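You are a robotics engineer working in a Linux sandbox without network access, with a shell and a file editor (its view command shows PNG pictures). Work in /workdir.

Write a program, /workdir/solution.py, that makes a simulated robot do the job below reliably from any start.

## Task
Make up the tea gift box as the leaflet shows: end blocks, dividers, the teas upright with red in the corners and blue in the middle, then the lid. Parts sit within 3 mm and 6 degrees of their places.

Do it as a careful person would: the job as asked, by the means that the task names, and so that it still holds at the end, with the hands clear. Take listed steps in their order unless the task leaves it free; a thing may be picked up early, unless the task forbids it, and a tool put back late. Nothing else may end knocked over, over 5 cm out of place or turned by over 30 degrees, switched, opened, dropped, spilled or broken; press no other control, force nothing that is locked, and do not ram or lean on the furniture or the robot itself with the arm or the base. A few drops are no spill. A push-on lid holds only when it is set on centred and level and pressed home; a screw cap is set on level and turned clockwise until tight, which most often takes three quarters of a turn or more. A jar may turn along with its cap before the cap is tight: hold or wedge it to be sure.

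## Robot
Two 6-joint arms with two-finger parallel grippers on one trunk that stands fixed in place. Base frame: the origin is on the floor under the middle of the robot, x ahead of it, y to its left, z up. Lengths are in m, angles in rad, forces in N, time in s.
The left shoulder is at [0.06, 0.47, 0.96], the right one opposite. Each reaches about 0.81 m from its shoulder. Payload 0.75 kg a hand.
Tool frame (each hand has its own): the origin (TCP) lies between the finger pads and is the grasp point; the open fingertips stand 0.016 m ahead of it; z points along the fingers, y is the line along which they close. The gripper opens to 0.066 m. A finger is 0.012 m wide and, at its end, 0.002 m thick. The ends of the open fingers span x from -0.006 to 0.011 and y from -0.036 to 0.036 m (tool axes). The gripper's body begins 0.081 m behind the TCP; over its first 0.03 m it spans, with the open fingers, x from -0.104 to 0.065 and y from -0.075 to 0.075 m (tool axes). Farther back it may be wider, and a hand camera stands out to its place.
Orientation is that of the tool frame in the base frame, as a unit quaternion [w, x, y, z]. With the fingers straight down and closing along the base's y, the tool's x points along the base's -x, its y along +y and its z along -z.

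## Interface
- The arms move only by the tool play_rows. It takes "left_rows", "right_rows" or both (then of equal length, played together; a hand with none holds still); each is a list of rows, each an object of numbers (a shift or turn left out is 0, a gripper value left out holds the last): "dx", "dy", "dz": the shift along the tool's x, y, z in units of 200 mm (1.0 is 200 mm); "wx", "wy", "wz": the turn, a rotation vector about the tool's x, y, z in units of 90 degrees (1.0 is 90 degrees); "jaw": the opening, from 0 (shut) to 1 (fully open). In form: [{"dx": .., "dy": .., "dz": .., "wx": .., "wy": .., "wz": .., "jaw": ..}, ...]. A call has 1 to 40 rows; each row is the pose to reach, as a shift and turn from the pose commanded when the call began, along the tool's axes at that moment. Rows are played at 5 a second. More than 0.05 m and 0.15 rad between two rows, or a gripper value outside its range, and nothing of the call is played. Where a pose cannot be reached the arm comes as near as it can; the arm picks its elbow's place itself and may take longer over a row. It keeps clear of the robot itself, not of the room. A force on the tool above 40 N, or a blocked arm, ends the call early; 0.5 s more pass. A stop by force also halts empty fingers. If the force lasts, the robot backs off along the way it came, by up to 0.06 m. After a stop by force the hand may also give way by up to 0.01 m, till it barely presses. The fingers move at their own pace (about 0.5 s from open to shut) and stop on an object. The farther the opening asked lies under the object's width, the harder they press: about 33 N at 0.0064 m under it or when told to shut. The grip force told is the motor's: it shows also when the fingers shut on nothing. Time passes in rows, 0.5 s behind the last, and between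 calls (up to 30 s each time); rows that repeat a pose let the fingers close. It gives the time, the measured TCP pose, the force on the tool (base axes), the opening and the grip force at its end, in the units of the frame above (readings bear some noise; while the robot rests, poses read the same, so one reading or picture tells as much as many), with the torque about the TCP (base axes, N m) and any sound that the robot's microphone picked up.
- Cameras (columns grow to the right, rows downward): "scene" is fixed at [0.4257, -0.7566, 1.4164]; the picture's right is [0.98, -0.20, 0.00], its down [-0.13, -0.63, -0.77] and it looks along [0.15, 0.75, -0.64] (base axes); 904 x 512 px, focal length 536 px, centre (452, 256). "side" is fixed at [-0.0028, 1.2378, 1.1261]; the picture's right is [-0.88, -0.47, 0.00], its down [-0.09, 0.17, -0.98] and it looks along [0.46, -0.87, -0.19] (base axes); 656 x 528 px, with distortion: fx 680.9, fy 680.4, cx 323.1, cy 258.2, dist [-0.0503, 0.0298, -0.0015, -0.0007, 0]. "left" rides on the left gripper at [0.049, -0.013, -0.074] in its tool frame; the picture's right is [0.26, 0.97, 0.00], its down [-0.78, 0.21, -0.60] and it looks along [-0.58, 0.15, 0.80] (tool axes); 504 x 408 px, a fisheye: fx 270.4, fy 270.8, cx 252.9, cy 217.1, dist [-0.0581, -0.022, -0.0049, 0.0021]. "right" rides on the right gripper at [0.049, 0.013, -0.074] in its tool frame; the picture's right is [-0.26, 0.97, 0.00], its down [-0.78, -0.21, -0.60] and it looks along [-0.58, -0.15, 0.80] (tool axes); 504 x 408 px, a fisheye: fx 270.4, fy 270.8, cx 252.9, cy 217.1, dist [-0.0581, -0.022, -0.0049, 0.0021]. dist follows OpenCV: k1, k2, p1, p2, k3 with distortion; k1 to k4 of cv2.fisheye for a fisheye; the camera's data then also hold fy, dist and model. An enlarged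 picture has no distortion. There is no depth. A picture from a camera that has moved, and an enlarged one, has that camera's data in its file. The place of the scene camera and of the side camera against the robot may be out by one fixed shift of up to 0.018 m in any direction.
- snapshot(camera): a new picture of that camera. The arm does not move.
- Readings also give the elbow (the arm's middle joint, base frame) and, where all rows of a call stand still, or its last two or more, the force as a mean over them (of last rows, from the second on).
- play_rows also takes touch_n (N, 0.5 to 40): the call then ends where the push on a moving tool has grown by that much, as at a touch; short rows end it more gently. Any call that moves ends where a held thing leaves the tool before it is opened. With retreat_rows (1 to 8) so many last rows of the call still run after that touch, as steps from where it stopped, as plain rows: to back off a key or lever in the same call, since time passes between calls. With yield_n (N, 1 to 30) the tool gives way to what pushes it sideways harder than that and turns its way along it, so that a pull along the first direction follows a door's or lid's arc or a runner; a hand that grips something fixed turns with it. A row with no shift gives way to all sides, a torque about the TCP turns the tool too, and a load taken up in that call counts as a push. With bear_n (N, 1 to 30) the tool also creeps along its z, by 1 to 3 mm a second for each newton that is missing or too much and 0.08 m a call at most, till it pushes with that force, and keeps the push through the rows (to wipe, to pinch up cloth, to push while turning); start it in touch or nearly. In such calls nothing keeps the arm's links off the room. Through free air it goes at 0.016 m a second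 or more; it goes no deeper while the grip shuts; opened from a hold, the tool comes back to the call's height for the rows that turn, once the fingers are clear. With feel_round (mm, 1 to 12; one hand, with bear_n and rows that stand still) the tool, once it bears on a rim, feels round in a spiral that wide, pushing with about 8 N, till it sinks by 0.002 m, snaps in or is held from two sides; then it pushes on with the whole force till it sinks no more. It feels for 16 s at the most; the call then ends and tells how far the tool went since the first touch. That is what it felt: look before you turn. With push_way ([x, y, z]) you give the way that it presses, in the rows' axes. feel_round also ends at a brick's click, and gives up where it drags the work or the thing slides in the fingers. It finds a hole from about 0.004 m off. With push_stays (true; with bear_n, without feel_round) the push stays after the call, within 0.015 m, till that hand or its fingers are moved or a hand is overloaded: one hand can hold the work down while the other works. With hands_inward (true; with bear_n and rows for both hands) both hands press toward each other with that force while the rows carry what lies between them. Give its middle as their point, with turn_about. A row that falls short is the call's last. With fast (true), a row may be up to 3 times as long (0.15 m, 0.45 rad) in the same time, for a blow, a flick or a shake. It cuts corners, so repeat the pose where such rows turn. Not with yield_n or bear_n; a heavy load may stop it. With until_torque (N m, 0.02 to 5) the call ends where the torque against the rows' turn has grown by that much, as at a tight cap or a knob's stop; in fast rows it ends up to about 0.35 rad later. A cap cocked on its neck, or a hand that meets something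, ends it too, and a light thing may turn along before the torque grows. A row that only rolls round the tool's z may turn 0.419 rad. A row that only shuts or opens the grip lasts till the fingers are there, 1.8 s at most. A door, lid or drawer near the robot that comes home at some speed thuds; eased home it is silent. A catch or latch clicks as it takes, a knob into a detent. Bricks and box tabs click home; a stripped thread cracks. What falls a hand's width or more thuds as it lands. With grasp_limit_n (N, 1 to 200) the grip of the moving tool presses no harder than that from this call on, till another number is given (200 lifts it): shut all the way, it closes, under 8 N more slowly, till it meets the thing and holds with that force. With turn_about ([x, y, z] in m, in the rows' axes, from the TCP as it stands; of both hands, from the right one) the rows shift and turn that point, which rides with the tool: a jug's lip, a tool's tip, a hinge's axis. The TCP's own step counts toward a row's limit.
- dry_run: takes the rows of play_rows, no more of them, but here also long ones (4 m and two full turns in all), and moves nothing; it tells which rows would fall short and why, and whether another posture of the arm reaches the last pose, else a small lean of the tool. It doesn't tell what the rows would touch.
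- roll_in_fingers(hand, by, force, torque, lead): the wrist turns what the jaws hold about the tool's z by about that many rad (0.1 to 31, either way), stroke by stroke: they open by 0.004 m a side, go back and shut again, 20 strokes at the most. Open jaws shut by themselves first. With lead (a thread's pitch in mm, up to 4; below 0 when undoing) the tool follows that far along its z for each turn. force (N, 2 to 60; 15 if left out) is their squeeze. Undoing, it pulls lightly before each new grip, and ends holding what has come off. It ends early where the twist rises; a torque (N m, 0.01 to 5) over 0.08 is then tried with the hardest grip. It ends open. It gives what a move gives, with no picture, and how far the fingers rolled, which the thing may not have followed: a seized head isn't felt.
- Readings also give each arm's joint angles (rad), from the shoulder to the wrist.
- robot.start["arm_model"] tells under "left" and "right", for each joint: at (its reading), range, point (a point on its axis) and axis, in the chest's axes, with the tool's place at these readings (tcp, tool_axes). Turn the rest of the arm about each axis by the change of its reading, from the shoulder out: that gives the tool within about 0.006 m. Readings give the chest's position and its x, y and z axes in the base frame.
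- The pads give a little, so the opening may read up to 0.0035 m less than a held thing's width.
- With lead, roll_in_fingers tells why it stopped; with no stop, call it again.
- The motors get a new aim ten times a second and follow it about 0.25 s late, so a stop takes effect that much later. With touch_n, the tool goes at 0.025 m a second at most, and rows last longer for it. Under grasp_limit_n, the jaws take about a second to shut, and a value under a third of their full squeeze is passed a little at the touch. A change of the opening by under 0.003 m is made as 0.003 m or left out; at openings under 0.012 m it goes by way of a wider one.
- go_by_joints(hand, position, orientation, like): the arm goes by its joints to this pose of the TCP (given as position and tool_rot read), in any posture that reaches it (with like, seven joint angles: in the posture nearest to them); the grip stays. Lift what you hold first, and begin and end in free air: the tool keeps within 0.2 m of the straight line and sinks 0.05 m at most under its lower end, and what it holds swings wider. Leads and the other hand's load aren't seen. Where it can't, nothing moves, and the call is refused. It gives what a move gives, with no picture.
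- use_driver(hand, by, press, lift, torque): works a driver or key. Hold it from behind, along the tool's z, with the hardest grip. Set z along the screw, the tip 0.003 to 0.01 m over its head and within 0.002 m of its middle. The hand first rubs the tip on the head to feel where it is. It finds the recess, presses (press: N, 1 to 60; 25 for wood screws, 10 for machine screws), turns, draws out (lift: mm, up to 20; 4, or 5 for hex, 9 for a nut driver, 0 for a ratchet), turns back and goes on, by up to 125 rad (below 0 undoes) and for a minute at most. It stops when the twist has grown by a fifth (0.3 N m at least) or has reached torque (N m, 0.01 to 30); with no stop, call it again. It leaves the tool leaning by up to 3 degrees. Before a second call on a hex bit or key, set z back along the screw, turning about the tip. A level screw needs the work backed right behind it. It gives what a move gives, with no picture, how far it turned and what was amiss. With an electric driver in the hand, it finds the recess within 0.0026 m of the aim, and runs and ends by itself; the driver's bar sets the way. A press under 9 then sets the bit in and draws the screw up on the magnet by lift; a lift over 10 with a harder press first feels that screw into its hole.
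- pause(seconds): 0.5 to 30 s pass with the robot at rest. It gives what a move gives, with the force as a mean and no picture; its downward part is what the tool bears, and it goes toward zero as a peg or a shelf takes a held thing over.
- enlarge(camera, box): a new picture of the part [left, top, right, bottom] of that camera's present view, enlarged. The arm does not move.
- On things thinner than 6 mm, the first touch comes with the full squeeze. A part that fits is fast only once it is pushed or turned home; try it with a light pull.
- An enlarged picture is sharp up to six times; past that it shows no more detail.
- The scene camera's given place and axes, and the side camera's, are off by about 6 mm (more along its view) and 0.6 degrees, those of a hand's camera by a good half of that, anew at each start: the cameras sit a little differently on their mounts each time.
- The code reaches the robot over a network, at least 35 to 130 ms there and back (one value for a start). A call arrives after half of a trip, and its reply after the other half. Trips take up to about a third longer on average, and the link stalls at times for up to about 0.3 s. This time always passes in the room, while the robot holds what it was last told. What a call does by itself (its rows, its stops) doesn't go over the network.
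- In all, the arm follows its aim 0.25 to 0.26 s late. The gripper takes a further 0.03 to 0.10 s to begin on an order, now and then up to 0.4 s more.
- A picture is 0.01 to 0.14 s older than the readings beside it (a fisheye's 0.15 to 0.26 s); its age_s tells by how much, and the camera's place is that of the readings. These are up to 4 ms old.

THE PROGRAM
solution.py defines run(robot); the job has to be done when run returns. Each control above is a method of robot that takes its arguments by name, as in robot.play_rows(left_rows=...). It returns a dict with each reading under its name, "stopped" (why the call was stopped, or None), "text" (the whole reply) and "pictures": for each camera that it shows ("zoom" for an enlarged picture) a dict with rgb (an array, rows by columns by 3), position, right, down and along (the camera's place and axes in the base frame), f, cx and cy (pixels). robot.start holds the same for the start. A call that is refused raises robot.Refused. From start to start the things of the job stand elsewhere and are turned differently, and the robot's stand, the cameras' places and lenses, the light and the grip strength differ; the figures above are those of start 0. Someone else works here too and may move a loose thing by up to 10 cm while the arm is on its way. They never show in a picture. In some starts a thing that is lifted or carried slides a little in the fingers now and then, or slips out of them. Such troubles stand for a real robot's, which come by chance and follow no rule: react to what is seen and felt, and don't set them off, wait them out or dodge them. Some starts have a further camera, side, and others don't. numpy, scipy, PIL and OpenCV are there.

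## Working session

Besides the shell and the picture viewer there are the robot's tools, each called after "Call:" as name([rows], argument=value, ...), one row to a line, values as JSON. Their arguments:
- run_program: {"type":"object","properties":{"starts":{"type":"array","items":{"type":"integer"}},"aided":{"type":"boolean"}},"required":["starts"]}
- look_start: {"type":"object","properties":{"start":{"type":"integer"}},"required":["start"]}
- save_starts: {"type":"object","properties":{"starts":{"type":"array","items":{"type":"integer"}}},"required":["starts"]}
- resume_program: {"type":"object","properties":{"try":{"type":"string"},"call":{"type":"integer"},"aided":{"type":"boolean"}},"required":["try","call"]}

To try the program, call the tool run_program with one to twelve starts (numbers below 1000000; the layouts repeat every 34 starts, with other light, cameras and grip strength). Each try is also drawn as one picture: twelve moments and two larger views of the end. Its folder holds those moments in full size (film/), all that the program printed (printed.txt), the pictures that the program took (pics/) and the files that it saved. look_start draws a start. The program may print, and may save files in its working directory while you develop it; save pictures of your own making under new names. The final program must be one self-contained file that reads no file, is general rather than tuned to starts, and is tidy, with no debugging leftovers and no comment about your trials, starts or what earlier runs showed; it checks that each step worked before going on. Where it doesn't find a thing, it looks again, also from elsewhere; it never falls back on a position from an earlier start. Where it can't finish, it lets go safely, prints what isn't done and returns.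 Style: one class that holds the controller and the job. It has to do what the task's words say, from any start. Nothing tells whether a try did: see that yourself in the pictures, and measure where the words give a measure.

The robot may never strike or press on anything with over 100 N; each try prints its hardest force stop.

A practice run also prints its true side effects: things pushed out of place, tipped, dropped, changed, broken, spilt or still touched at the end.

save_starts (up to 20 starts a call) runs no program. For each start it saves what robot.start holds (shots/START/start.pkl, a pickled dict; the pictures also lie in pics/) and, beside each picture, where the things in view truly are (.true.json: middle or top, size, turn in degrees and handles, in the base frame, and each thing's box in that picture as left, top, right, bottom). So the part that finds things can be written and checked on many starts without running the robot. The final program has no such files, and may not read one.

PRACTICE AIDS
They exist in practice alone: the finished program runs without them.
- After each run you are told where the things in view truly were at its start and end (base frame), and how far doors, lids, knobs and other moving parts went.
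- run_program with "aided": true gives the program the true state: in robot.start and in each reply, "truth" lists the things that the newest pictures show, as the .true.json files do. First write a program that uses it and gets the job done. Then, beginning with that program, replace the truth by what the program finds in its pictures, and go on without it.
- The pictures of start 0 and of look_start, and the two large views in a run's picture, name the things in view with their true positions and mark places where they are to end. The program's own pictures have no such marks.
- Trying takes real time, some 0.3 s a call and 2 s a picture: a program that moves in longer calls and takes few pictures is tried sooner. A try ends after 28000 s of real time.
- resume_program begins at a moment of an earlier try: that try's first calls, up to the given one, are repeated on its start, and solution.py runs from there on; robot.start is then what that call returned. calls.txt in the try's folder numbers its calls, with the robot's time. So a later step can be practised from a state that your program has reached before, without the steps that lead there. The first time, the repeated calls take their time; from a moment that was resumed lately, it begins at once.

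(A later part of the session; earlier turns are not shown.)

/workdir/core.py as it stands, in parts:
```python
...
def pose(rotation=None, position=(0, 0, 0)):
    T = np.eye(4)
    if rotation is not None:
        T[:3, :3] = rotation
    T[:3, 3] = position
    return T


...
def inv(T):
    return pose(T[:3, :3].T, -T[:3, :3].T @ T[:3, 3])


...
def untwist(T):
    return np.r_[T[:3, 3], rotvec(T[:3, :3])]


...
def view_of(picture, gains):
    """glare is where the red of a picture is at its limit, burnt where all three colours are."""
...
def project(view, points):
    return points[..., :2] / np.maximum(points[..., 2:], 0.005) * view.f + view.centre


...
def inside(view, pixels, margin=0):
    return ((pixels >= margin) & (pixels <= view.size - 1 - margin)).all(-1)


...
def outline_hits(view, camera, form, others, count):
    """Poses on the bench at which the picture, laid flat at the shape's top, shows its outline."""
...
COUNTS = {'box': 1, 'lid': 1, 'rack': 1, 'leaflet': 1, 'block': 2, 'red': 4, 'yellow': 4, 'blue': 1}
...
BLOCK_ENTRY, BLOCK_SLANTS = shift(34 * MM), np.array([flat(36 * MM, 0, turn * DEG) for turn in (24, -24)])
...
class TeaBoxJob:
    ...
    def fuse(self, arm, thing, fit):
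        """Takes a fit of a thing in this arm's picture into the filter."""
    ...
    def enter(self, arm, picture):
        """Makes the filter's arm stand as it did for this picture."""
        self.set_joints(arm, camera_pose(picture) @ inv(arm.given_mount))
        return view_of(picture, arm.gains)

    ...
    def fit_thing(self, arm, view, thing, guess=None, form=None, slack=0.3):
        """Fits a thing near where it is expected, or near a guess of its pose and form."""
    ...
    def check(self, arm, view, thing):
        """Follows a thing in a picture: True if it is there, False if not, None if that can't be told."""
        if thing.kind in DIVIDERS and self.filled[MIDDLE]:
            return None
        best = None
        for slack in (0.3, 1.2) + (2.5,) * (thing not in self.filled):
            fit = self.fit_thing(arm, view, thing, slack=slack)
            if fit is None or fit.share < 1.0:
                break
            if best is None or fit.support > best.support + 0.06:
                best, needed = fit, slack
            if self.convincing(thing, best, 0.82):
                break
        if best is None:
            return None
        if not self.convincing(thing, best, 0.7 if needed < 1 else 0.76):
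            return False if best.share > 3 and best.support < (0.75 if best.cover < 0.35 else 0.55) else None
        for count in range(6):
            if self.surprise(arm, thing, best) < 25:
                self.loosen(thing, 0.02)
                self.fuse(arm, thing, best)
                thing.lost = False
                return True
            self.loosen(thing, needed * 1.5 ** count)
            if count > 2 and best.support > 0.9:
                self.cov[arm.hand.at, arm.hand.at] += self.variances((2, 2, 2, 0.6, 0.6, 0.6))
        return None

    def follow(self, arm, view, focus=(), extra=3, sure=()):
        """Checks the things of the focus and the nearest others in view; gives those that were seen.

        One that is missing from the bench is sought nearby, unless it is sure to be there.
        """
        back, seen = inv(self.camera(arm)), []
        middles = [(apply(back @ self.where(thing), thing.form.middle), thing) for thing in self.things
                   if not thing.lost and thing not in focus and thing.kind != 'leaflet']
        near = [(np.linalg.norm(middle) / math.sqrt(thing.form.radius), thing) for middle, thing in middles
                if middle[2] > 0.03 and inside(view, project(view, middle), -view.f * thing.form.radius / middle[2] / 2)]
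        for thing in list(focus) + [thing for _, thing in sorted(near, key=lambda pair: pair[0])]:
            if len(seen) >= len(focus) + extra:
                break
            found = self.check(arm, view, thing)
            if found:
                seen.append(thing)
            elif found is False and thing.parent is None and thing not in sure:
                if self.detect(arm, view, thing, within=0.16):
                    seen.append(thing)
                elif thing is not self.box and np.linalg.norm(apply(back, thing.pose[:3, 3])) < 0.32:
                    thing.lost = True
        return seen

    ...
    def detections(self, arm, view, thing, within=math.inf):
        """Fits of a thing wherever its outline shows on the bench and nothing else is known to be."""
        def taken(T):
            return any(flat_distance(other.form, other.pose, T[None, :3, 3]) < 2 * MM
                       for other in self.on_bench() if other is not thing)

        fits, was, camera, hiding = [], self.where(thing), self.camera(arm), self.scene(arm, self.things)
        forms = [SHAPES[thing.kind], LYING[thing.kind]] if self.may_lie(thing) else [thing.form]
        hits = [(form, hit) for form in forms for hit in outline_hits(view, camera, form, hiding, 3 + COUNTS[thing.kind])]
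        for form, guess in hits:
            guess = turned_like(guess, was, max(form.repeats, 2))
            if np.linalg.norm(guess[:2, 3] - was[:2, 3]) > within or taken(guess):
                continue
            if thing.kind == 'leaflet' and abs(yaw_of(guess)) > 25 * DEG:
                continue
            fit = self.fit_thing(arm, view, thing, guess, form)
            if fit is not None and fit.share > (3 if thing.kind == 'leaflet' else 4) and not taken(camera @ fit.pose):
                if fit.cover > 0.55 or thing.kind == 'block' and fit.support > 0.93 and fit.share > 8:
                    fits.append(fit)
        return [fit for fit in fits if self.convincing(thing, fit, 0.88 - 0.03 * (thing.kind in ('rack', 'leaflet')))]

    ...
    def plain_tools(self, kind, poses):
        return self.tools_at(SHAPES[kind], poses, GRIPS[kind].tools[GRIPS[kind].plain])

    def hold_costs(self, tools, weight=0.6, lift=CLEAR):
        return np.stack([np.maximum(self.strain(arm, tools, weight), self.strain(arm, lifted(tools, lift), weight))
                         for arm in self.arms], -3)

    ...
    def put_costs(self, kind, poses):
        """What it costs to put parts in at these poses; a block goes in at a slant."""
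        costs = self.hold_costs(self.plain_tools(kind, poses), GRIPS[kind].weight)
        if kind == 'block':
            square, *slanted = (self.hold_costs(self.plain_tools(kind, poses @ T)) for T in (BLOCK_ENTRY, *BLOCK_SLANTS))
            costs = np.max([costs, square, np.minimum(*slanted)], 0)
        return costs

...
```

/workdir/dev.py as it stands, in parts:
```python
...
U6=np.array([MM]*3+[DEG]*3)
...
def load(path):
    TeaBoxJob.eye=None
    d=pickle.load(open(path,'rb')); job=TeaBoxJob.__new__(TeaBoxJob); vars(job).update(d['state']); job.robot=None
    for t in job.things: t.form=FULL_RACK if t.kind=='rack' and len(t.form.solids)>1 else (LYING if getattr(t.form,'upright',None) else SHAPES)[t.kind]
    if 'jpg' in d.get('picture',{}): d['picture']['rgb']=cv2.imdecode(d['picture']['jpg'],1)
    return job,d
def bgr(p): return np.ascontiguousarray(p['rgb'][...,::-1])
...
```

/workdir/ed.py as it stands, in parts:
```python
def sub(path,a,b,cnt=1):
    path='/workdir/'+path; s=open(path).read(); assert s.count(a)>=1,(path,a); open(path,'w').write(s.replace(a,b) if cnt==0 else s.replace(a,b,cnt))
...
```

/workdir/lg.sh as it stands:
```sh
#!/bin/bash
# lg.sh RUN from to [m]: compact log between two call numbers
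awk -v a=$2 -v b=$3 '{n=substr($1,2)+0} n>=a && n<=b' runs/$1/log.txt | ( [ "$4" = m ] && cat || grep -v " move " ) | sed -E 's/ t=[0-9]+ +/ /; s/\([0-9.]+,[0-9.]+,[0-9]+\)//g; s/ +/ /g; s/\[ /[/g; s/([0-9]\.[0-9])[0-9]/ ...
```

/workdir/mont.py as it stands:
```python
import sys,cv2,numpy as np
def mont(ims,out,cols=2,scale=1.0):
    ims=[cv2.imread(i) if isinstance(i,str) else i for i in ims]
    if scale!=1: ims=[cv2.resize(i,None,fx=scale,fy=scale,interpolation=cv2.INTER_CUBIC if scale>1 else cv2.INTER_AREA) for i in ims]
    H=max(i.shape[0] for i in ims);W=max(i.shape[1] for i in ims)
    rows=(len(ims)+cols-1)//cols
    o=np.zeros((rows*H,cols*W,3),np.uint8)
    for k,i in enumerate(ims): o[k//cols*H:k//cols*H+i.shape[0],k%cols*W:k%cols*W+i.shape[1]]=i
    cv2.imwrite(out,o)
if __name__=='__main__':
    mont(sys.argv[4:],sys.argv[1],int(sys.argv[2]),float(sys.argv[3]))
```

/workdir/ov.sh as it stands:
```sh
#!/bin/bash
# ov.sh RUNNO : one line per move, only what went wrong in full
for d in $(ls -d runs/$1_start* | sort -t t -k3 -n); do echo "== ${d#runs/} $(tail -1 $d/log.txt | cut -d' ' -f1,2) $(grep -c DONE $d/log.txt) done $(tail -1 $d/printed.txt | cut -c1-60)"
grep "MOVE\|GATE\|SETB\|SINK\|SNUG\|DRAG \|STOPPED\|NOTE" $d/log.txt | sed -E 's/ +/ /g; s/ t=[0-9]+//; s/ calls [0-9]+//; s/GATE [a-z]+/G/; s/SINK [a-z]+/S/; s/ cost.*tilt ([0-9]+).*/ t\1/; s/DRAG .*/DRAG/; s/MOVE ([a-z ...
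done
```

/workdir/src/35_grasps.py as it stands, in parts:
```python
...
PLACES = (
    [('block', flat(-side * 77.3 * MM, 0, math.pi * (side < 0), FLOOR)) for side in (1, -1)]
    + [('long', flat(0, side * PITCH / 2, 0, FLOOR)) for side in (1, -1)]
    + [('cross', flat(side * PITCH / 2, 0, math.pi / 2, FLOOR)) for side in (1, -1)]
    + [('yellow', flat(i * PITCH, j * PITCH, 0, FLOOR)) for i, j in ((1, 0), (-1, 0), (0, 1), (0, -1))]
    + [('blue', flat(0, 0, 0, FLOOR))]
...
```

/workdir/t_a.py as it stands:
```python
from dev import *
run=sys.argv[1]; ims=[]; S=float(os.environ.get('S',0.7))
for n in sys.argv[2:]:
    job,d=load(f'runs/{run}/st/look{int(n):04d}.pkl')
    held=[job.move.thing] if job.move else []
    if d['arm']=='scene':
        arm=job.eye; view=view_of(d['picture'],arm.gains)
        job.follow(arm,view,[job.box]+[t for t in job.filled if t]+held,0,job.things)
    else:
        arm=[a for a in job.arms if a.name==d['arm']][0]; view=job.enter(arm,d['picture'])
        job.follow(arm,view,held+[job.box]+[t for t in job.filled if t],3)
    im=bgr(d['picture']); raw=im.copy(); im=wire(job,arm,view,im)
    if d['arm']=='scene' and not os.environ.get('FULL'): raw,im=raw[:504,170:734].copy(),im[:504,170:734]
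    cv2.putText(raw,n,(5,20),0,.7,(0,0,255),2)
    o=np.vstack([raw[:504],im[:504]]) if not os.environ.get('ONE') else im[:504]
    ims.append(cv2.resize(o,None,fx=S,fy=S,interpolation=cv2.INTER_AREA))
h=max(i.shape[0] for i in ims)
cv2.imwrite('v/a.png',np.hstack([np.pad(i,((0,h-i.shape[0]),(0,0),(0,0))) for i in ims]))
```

```bash
cd /workdir; ./ov.sh 034; grep -h "SIDE [ryb][el][dlu]\|topple\|place UP\|place TURN" runs/034_*/log.txt | grep -v SETB | cut -c1-120; python - <<'E'
import cv2,numpy as np
ims=[cv2.imread(f'runs/034_start{s}/film.png') for s in (108,101)]
print([i.shape for i in ims])
E
```

```text
== 034_start101 #1229 t=1337 23 done The gift box is made up.
 DRAG blo stage-blo blo
  #233 M lon l3 t7 | G 67 X | G 67 X | G 67 ok | G 54 ok | S 5 ok
  #306 M lon l2 t7 | G 67 ok | G 54 X | G 54 ok | S 5 ok
 cro cro stage-yel DRAG
  #502 M yel r7 t7 | !yellow has moved
 yel
  #560 M yel r9 t14 | NOTE topple yellow [ 0.38 -0.32 0.06] 0.41184998698223513 | !toppled on purpose | NOTE survey right 1 ['yellow']
 yel yel yel yel yel yel
  #810 M blu r10 t14 | NOTE topple blue [ 0.5 -0.26 0.06] 0.26393459634370375 | !toppled on purpose | NOTE survey right 1 ['blue']
 blu blu red
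  #949 M red r11 t21 | NOTE topple red [ 0.56 -0.3 0.06] 0.10201230675075984 | !toppled on purpose | NOTE survey right 1 ['red']
 red red
  #1049 M red r13 t7 | G 60 ok | G 40 X | G 40 ok | S 13 X | !red does not go in | NOTE again 1 | G 60 ok | G 40 ok | S 21 ok
 red lid
== 034_start108 #1215 t=1366 21 done The gift box is made up.
 DRAG blo blo stage-red DRAG
  #186 M lon l3 t21 | G 67 X | G 67 X | G 67 ok | G 54 X | G 54 X | G 54 X | G 54 X | !long does not go in | NOTE again 1 | NOTE true up | G 67 ok | G 54 ok | S 5 ok
  #315 M lon l2 t21 | G 67 X | G 67 X | G 67 ok | G 54 X | G 54 ok | S 5 ok
 DRAG cro cro stage-red DRAG yel
  #607 M yel r7 t0 | NOTE topple yellow [ 0.49 -0.59 0.07] 0.28045540570432764 | !toppled on purpose | NOTE survey right 1 ['yellow']
 yel yel yel yel
  #808 M blu r10 t7 | NOTE topple blue [ 0.41 -0.2 0.05] 0.003042745926535539 | !toppled on purpose | NOTE survey right 1 ['blue']
 blu blu
  #906 M red r13 t0 | G 60 ok | G 40 X | G 40 ok | S 17 ok
  #965 M red r14 t7 | NOTE topple red [ 0.4 -0.43 0.05] 0.004745364658366609 | !toppled on purpose | NOTE survey right 1 ['red']
 red
  #1012 M red r14 t7 | G 60 ok | G 40 X | G 40 ok | S 17 ok
 red red lid
#509 t=635 SIDE yellow [ 0.32 -0.25] 15 evidence inf
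#571 t=690 NOTE topple yellow [ 0.38 -0.32  0.06] 0.41184998698223513
#585 t=717 SIDE yellow [ 0.38 -0.31] -83 evidence 4.0
#585 t=717 MOVE yellow right place TURN cost 28.9 tilt 0 [ 0.38 -0.31]
#607 t=745 MOVE yellow right place TURN cost 27.7 tilt 0 [ 0.41 -0.29]
#630 t=767 MOVE yellow right place UP cost 22.0 tilt 34 [ 0.39 -0.31]
#821 t=932 NOTE topple blue [ 0.5  -0.26  0.06] 0.26393459634370375
#835 t=959 SIDE blue [ 0.5  -0.25] -82 evidence 3.5
#835 t=959 MOVE blue right place UP cost 21.8 tilt 41 [ 0.5  -0.25]
#960 t=1078 NOTE topple red [ 0.56 -0.3   0.06] 0.10201230675075984
#974 t=1103 SIDE red [ 0.57 -0.32] 124 evidence 3.6
#974 t=1103 MOVE red right place UP cost 21.7 tilt 41 [ 0.57 -0.32]
#618 t=748 NOTE topple yellow [ 0.49 -0.59  0.07] 0.28045540570432764
#632 t=774 SIDE yellow [ 0.49 -0.58] -86 evidence 4.9
#632 t=774 MOVE yellow right place UP cost 21.8 tilt 41 [ 0.49 -0.58]
#821 t=956 NOTE topple blue [ 0.41 -0.2   0.05] 0.003042745926535539
#835 t=981 SIDE blue [ 0.4  -0.19] -26 evidence 4.3
#835 t=981 MOVE blue right place UP cost 22.1 tilt 34 [ 0.4  -0.19]
#976 t=1116 NOTE topple red [ 0.4  -0.43  0.05] 0.004745364658366609
#990 t=1138 SIDE red [ 0.39 -0.44] 60 evidence 4.5
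#990 t=1138 MOVE red right place UP cost 21.8 tilt 41 [ 0.39 -0.44]
[(1000, 1280, 3), (1000, 1280, 3)]
```

```bash
cd /workdir; for r in 031 033 034; do for d in $(ls -d runs/${r}_start* | sort -t t -k3 -n); do echo -n "${d##*start}:$(grep -c 'GATE long.*BLOCKED' $d/log.txt)/$(grep -c 'GATE cross.*BLOCKED' $d/log.txt) "; done; echo; done; W=175 ./lg.sh 034_start108 200 262 | grep -v "eye" | head -40; S=0.6 python - <<'E'
from dev import *
ims=[]
for r in ('034_start108','034_start101'):
    n=[l.split()[0][1:] for l in open(f'runs/{r}/log.txt') if ' VIEW ' in l][-2]
    _,d=load(f'runs/{r}/st/look{int(n):04d}.pkl'); ims.append(cv2.resize(bgr(d['picture'])[:504],None,fx=.6,fy=.6,interpolation=cv2.INTER_AREA))
cv2.imwrite('v/a.png',np.hstack(ims))
E
```

```text
85:1/0 86:0/0 87:0/0 88:0/0 89:5/0 90:0/0 91:2/0 92:0/0 93:1/0 94:1/0 95:3/0 96:2/0 
97:4/0 98:2/0 99:2/0 100:1/0 101:2/0 102:2/0 103:2/0 104:3/0 105:1/0 106:0/1 107:2/0 108:0/6 
101:3/0 108:9/0 
#202 look l box lon blo blo | H [1.0 -0.1 -1.3 -0.1 -0.6 0.0] S [-2.1 -1.6 72.5 0.4 1.8 0.9]
#206 look l lon box blo blo yel | H [1.0 -0.1 -0.9 -0.0 -0.3 0.1 ] S [-2.1 0.6 69.6 0.1 -5.2 -0.2 ]
#214 look l lon box blo blo | H [0.7 -0.0 -0.7 -0.0 -3.4 0.0] S [-1.3 3.2 59.3 0.2 -2.3 -0.1]
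#214 GATE long 67 BLOCKED calls 12
#218 look l lon box blo blo yel red | H [0.7 -0.0 -0.7 -0.0 -4.0 0.1 ] S [-1.6 1.0 69.1 0.2 -4.3 -0. ]
#224 look l lon box blo blo? | H [0.4 -0.0 -0.4 0.0 -7.0 0.1 ] S [-2.6 2.1 59.4 0.1 -2.4 0.2]
#224 GATE long 67 BLOCKED calls 10
#228 look l lon box blo blo? yel | H [0.5 -0.0 -0.4 -0. -7.2 0.1] S [-1.7 -0.8 70.4 0.3 5.1 -0.0]
#234 look l lon box blo blo? | H [0.5 -0.0 -0.2 0.0 -7.2 0.1] S [-1.8 -0.2 53.8 0.1 5.0 -0.2]
#234 GATE long 67 ok calls 10
#238 look l lon box blo blo? | H [0.5 -0.0 -0.2 0.0 -7.2 0.1] S [1.1 -0.3 56.5 0.1 5.1 -0.3 ]
#242 look l lon box blo blo? | H [0.2 -0.0 -0.2 0.0 -10.2 0.0] S [1.2 0.4 47.6 0.2 7.3 -0.1]
#242 GATE long 54 BLOCKED calls 8
#246 look l lon box blo blo? | H [0.2 -0.0 -0.3 -0.0 -11.0 0.1] S [0.7 0.2 58.9 -0. 5.6 -0.0]
#250 look l lon box blo blo? | H [-0.1 -0.0 -0.3 -0.2 -15.1 -0.1] S [-0.8 1.1 46.9 0.3 8.3 -0.6]
#250 GATE long 54 BLOCKED calls 8
#254 look l lon box blo red | H [0.1 -0.0 -0.4 -0.1 -15.9 -0.0] S [1.0 -0.1 58.6 0.1 5.7 -0.0]
#258 look l lon box blo blo? red | H [-0.0 -0.0 -0.4 0.0 -19.3 0.1] S [-1.0 -1.5 47.2 0.1 7.6 0.5]
#258 GATE long 54 BLOCKED calls 8
#262 look l lon box blo red | H [-0.4 -0.0 -0.4 -0.0 -20.2 0.1] S [1.8 0.4 57.8 0.1 5.7 -0.2]
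```

View /workdir/v/a.png

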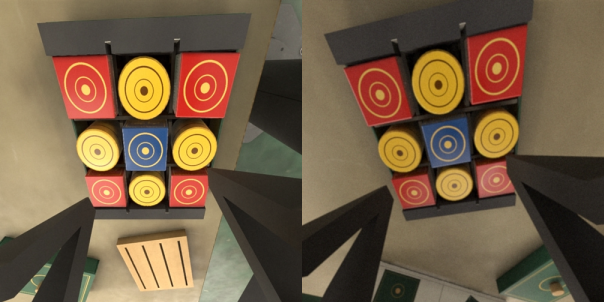

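```bash
cd /workdir; awk '{n=substr($1,2)+0} n>=224 && n<=262' runs/034_start108/log.txt | grep "eye\|look" | sed 's/|.*//' | cut -c1-150 | tail -12; S=0.62 python t_a.py 034_start108 241 242 250
```

```text
#242 t=299    eye E: blo?(1.00,0.6,1) lon?(1.00,1.0,1) 
#242 t=299    look l lon(0.95,1.0,5) box(0.98,1.0,5) blo(0.91,0.9,6) blo?(1.00,1.0,1) 
#246 t=301    eye E: blo?(0.98,0.7,1) lon(0.95,1.0,4) 
#246 t=301    look l lon(0.93,1.0,5) box(0.96,1.0,6) blo(0.97,0.9,8) blo?(1.00,1.0,1) 
#250 t=311    eye E: blo?(1.00,0.6,1) 
#250 t=311    look l lon(0.92,1.0,5) box(0.97,1.0,5) blo(0.97,0.9,7) blo?(1.00,1.0,1) 
#254 t=314    eye E: blo?(1.00,0.7,1) lon(0.97,1.0,3) 
#254 t=314    look l lon(0.98,1.0,5) box(0.97,1.0,5) blo(0.97,0.9,8) red(1.00,1.7,2) 
#258 t=324    eye E: blo?(1.00,0.6,1) 
#258 t=324    look l lon(0.93,1.0,5) box(0.97,1.0,5) blo(0.98,0.9,7) blo?(0.99,1.0,0) red(1.00,1.7,1) 
#262 t=326    eye E: blo?(1.00,0.5,1) lon(0.97,1.0,3) 
#262 t=326    look l lon(0.97,1.0,5) box(0.97,1.0,4) blo(0.96,1.0,9) red(0.94,1.6,3) 
```

View /workdir/v/a.png

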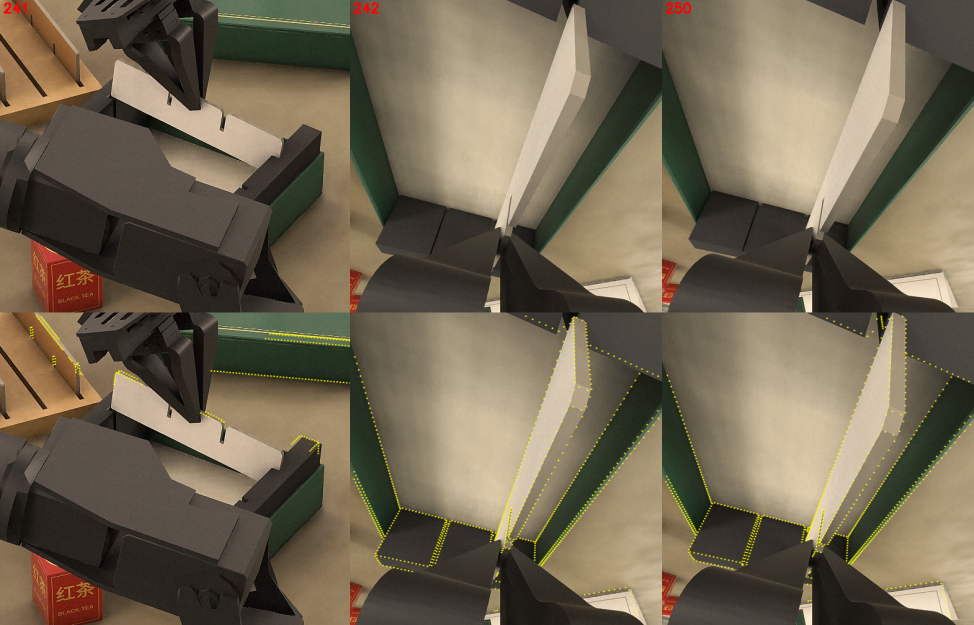

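```bash
cd /workdir; cat > t_sh.py <<'E'
from dev import *
run=sys.argv[1]
for n in sys.argv[2:]:
    job,d=load(f'runs/{run}/st/look{int(n):04d}.pkl')
    if d['arm']=='scene': arm=job.eye; view=view_of(d['picture'],arm.gains)
    else: arm=[a for a in job.arms if a.name==d['arm']][0]; view=job.enter(arm,d['picture'])
    job.follow(arm,view,[job.move.thing,job.box],0,job.things)
    for i,b in enumerate(job.filled[:2]):
        f=job.fit_thing(arm,view,b)
        if f and f.share<1.6:
            p0=b.pose.copy(); job.fuse(arm,b,f); print(n,d['arm'],i,f'{f.support:.2f} {f.share:.2f}',untwist(inv(PLACES[i][1])@p0)/U6,'->',untwist(inv(p0)@b.pose)/U6)
E
python t_sh.py 034_start108 213 214 224 234 238 241 242 246 249 250 257 258; grep VIEW runs/034_start108/log.txt | sed -n 2,4p | cut -c1-200
```

```text
213 scene 0 1.00 0.74 [ 0.1   0.99  0.72  0.02 -0.05 -0.2 ] -> [-0.07  0.06 -0.02  0.01 -0.   -0.04]
214 left 1 0.99 1.46 [-0.    0.3   0.76  0.08 -0.06 -0.31] -> [ 0.15 -0.14  0.02  0.07  0.04 -0.22]
224 left 1 1.00 0.94 [ 0.19  0.02  0.8   0.2  -0.01 -0.49] -> [-0.03 -0.14  0.03  0.03 -0.01  0.04]
234 left 1 0.99 0.82 [ 0.19 -0.01  0.81  0.21 -0.01 -0.5 ] -> [ 0.08 -0.23  0.01  0.02  0.    0.23]
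238 left 1 0.99 0.58 [ 0.19 -0.02  0.81  0.21 -0.01 -0.5 ] -> [ 0.3  -0.22 -0.    0.02  0.03  0.19]
241 scene 0 1.00 0.74 [ 0.21 -0.23  1.1  -0.33  0.16 -0.46] -> [-0.52 -0.1  -0.05  0.03 -0.15 -0.29]
242 left 1 0.87 0.53 [ 0.19 -0.03  0.81  0.21 -0.01 -0.5 ] -> [ 0.27  0.19  0.   -0.02  0.02  0.28]
246 left 1 1.00 0.70 [ 0.19 -0.04  0.81  0.22 -0.   -0.49] -> [ 0.43 -1.11  0.01  0.13  0.07  0.25]
249 scene 0 1.00 0.74 [ 0.33 -0.43  1.37 -0.37 -0.2  -0.26] -> [-0.54 -0.25 -0.01  0.02 -0.07 -0.29]
250 left 1 0.99 0.87 [ 0.18 -0.05  0.81  0.22 -0.01 -0.5 ] -> [ 0.53 -1.22  0.05  0.09  0.02  0.37]
257 scene 0 1.00 0.75 [ 0.09 -0.69  1.4  -0.46 -0.07 -0.13] -> [-0.44 -0.09 -0.03  0.02 -0.05 -0.23]
258 left 1 0.97 0.45 [ 0.18 -0.05  0.81  0.22 -0.01 -0.5 ] -> [ 0.15 -0.34 -0.    0.01  0.01  0.47]
#147 t=172 VIEW blo [-0.6 -0.3  0.8  0.1  0.  -0.1] | blo [ 0.   0.6  0.9 -0.1 -0.  -0.3]
#315 t=397 VIEW blo [ 1.2 -0.2  1.5 -0.4  0.   0. ] | blo [-0.5 -0.7  0.8  0.3  0.1 -0. ] | lon [ 0.  -0.  -0.1  0.7  0.4  0.3]
#397 t=501 VIEW blo [ 0.8  0.   0.9  0.   0.2 -0.1] | blo [-0.1 -0.3  0.7  0.2 -0.  -0.7] | lon [-0.8 -0.3 -0.2 -0.2  0.   0.6] | lon [ 0.3 -0.2  0.5  0.4 -0.1  0.4]
```

```bash
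cd /workdir; python - <<'E'
from ed import sub
sub('src/45_look.py',"if fit is None or fit.share < 1.0:","if fit is None or fit.share < (0.55 if slack < 1 and thing in self.filled else 1.0):")
sub('src/45_look.py',"""        near = [(np.linalg.norm(middle) / math.sqrt(thing.form.radius), thing) for middle, thing in middles
                if middle[2] > 0.03 and inside(view, project(view, middle), -view.f * thing.form.radius / middle[2] / 2)]
""","""        near = [(np.linalg.norm(at) / math.sqrt(thing.form.radius), thing) for at, thing in middles
                if at[2] > 0.03 and inside(view, project(view, at), -view.f * thing.form.radius / at[2] / 2)]
""")
sub('src/45_look.py',"""        hits = [(form, hit) for form in forms for hit in outline_hits(view, camera, form, hiding, 3 + COUNTS[thing.kind])]
        for form, guess in hits:
""","""        count = 3 + COUNTS[thing.kind]
        for form, guess in [(form, hit) for form in forms for hit in outline_hits(view, camera, form, hiding, count)]:
""")
sub('src/55_plan.py',"""            square, *slanted = (self.hold_costs(self.plain_tools(kind, poses @ T)) for T in (BLOCK_ENTRY, *BLOCK_SLANTS))
""","""            square, *slanted = (self.hold_costs(self.plain_tools(kind, poses @ T))
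                                for T in (BLOCK_ENTRY, *BLOCK_SLANTS))
""")
E
echo '{}' > cfg.json; python build.py tail.py tail_dev.py; python -c "import solution"; python t_lie.py 033_start105 red 767; awk 'length>120' core.py | cut -c1-140; mkdir -p old/src_035; cp src/* old/src_035/; cp solution.py old/solution_035.py
```

```text
767 0.6s L* 1.00 1.6 7 | U* 0.97 1.5 7 | U 0.56 0.4 7 | L 0.42 0.5 8 | U 0.38 0.4 10 -> L [ 0.48 -0.41] -115 ev 4.0
```

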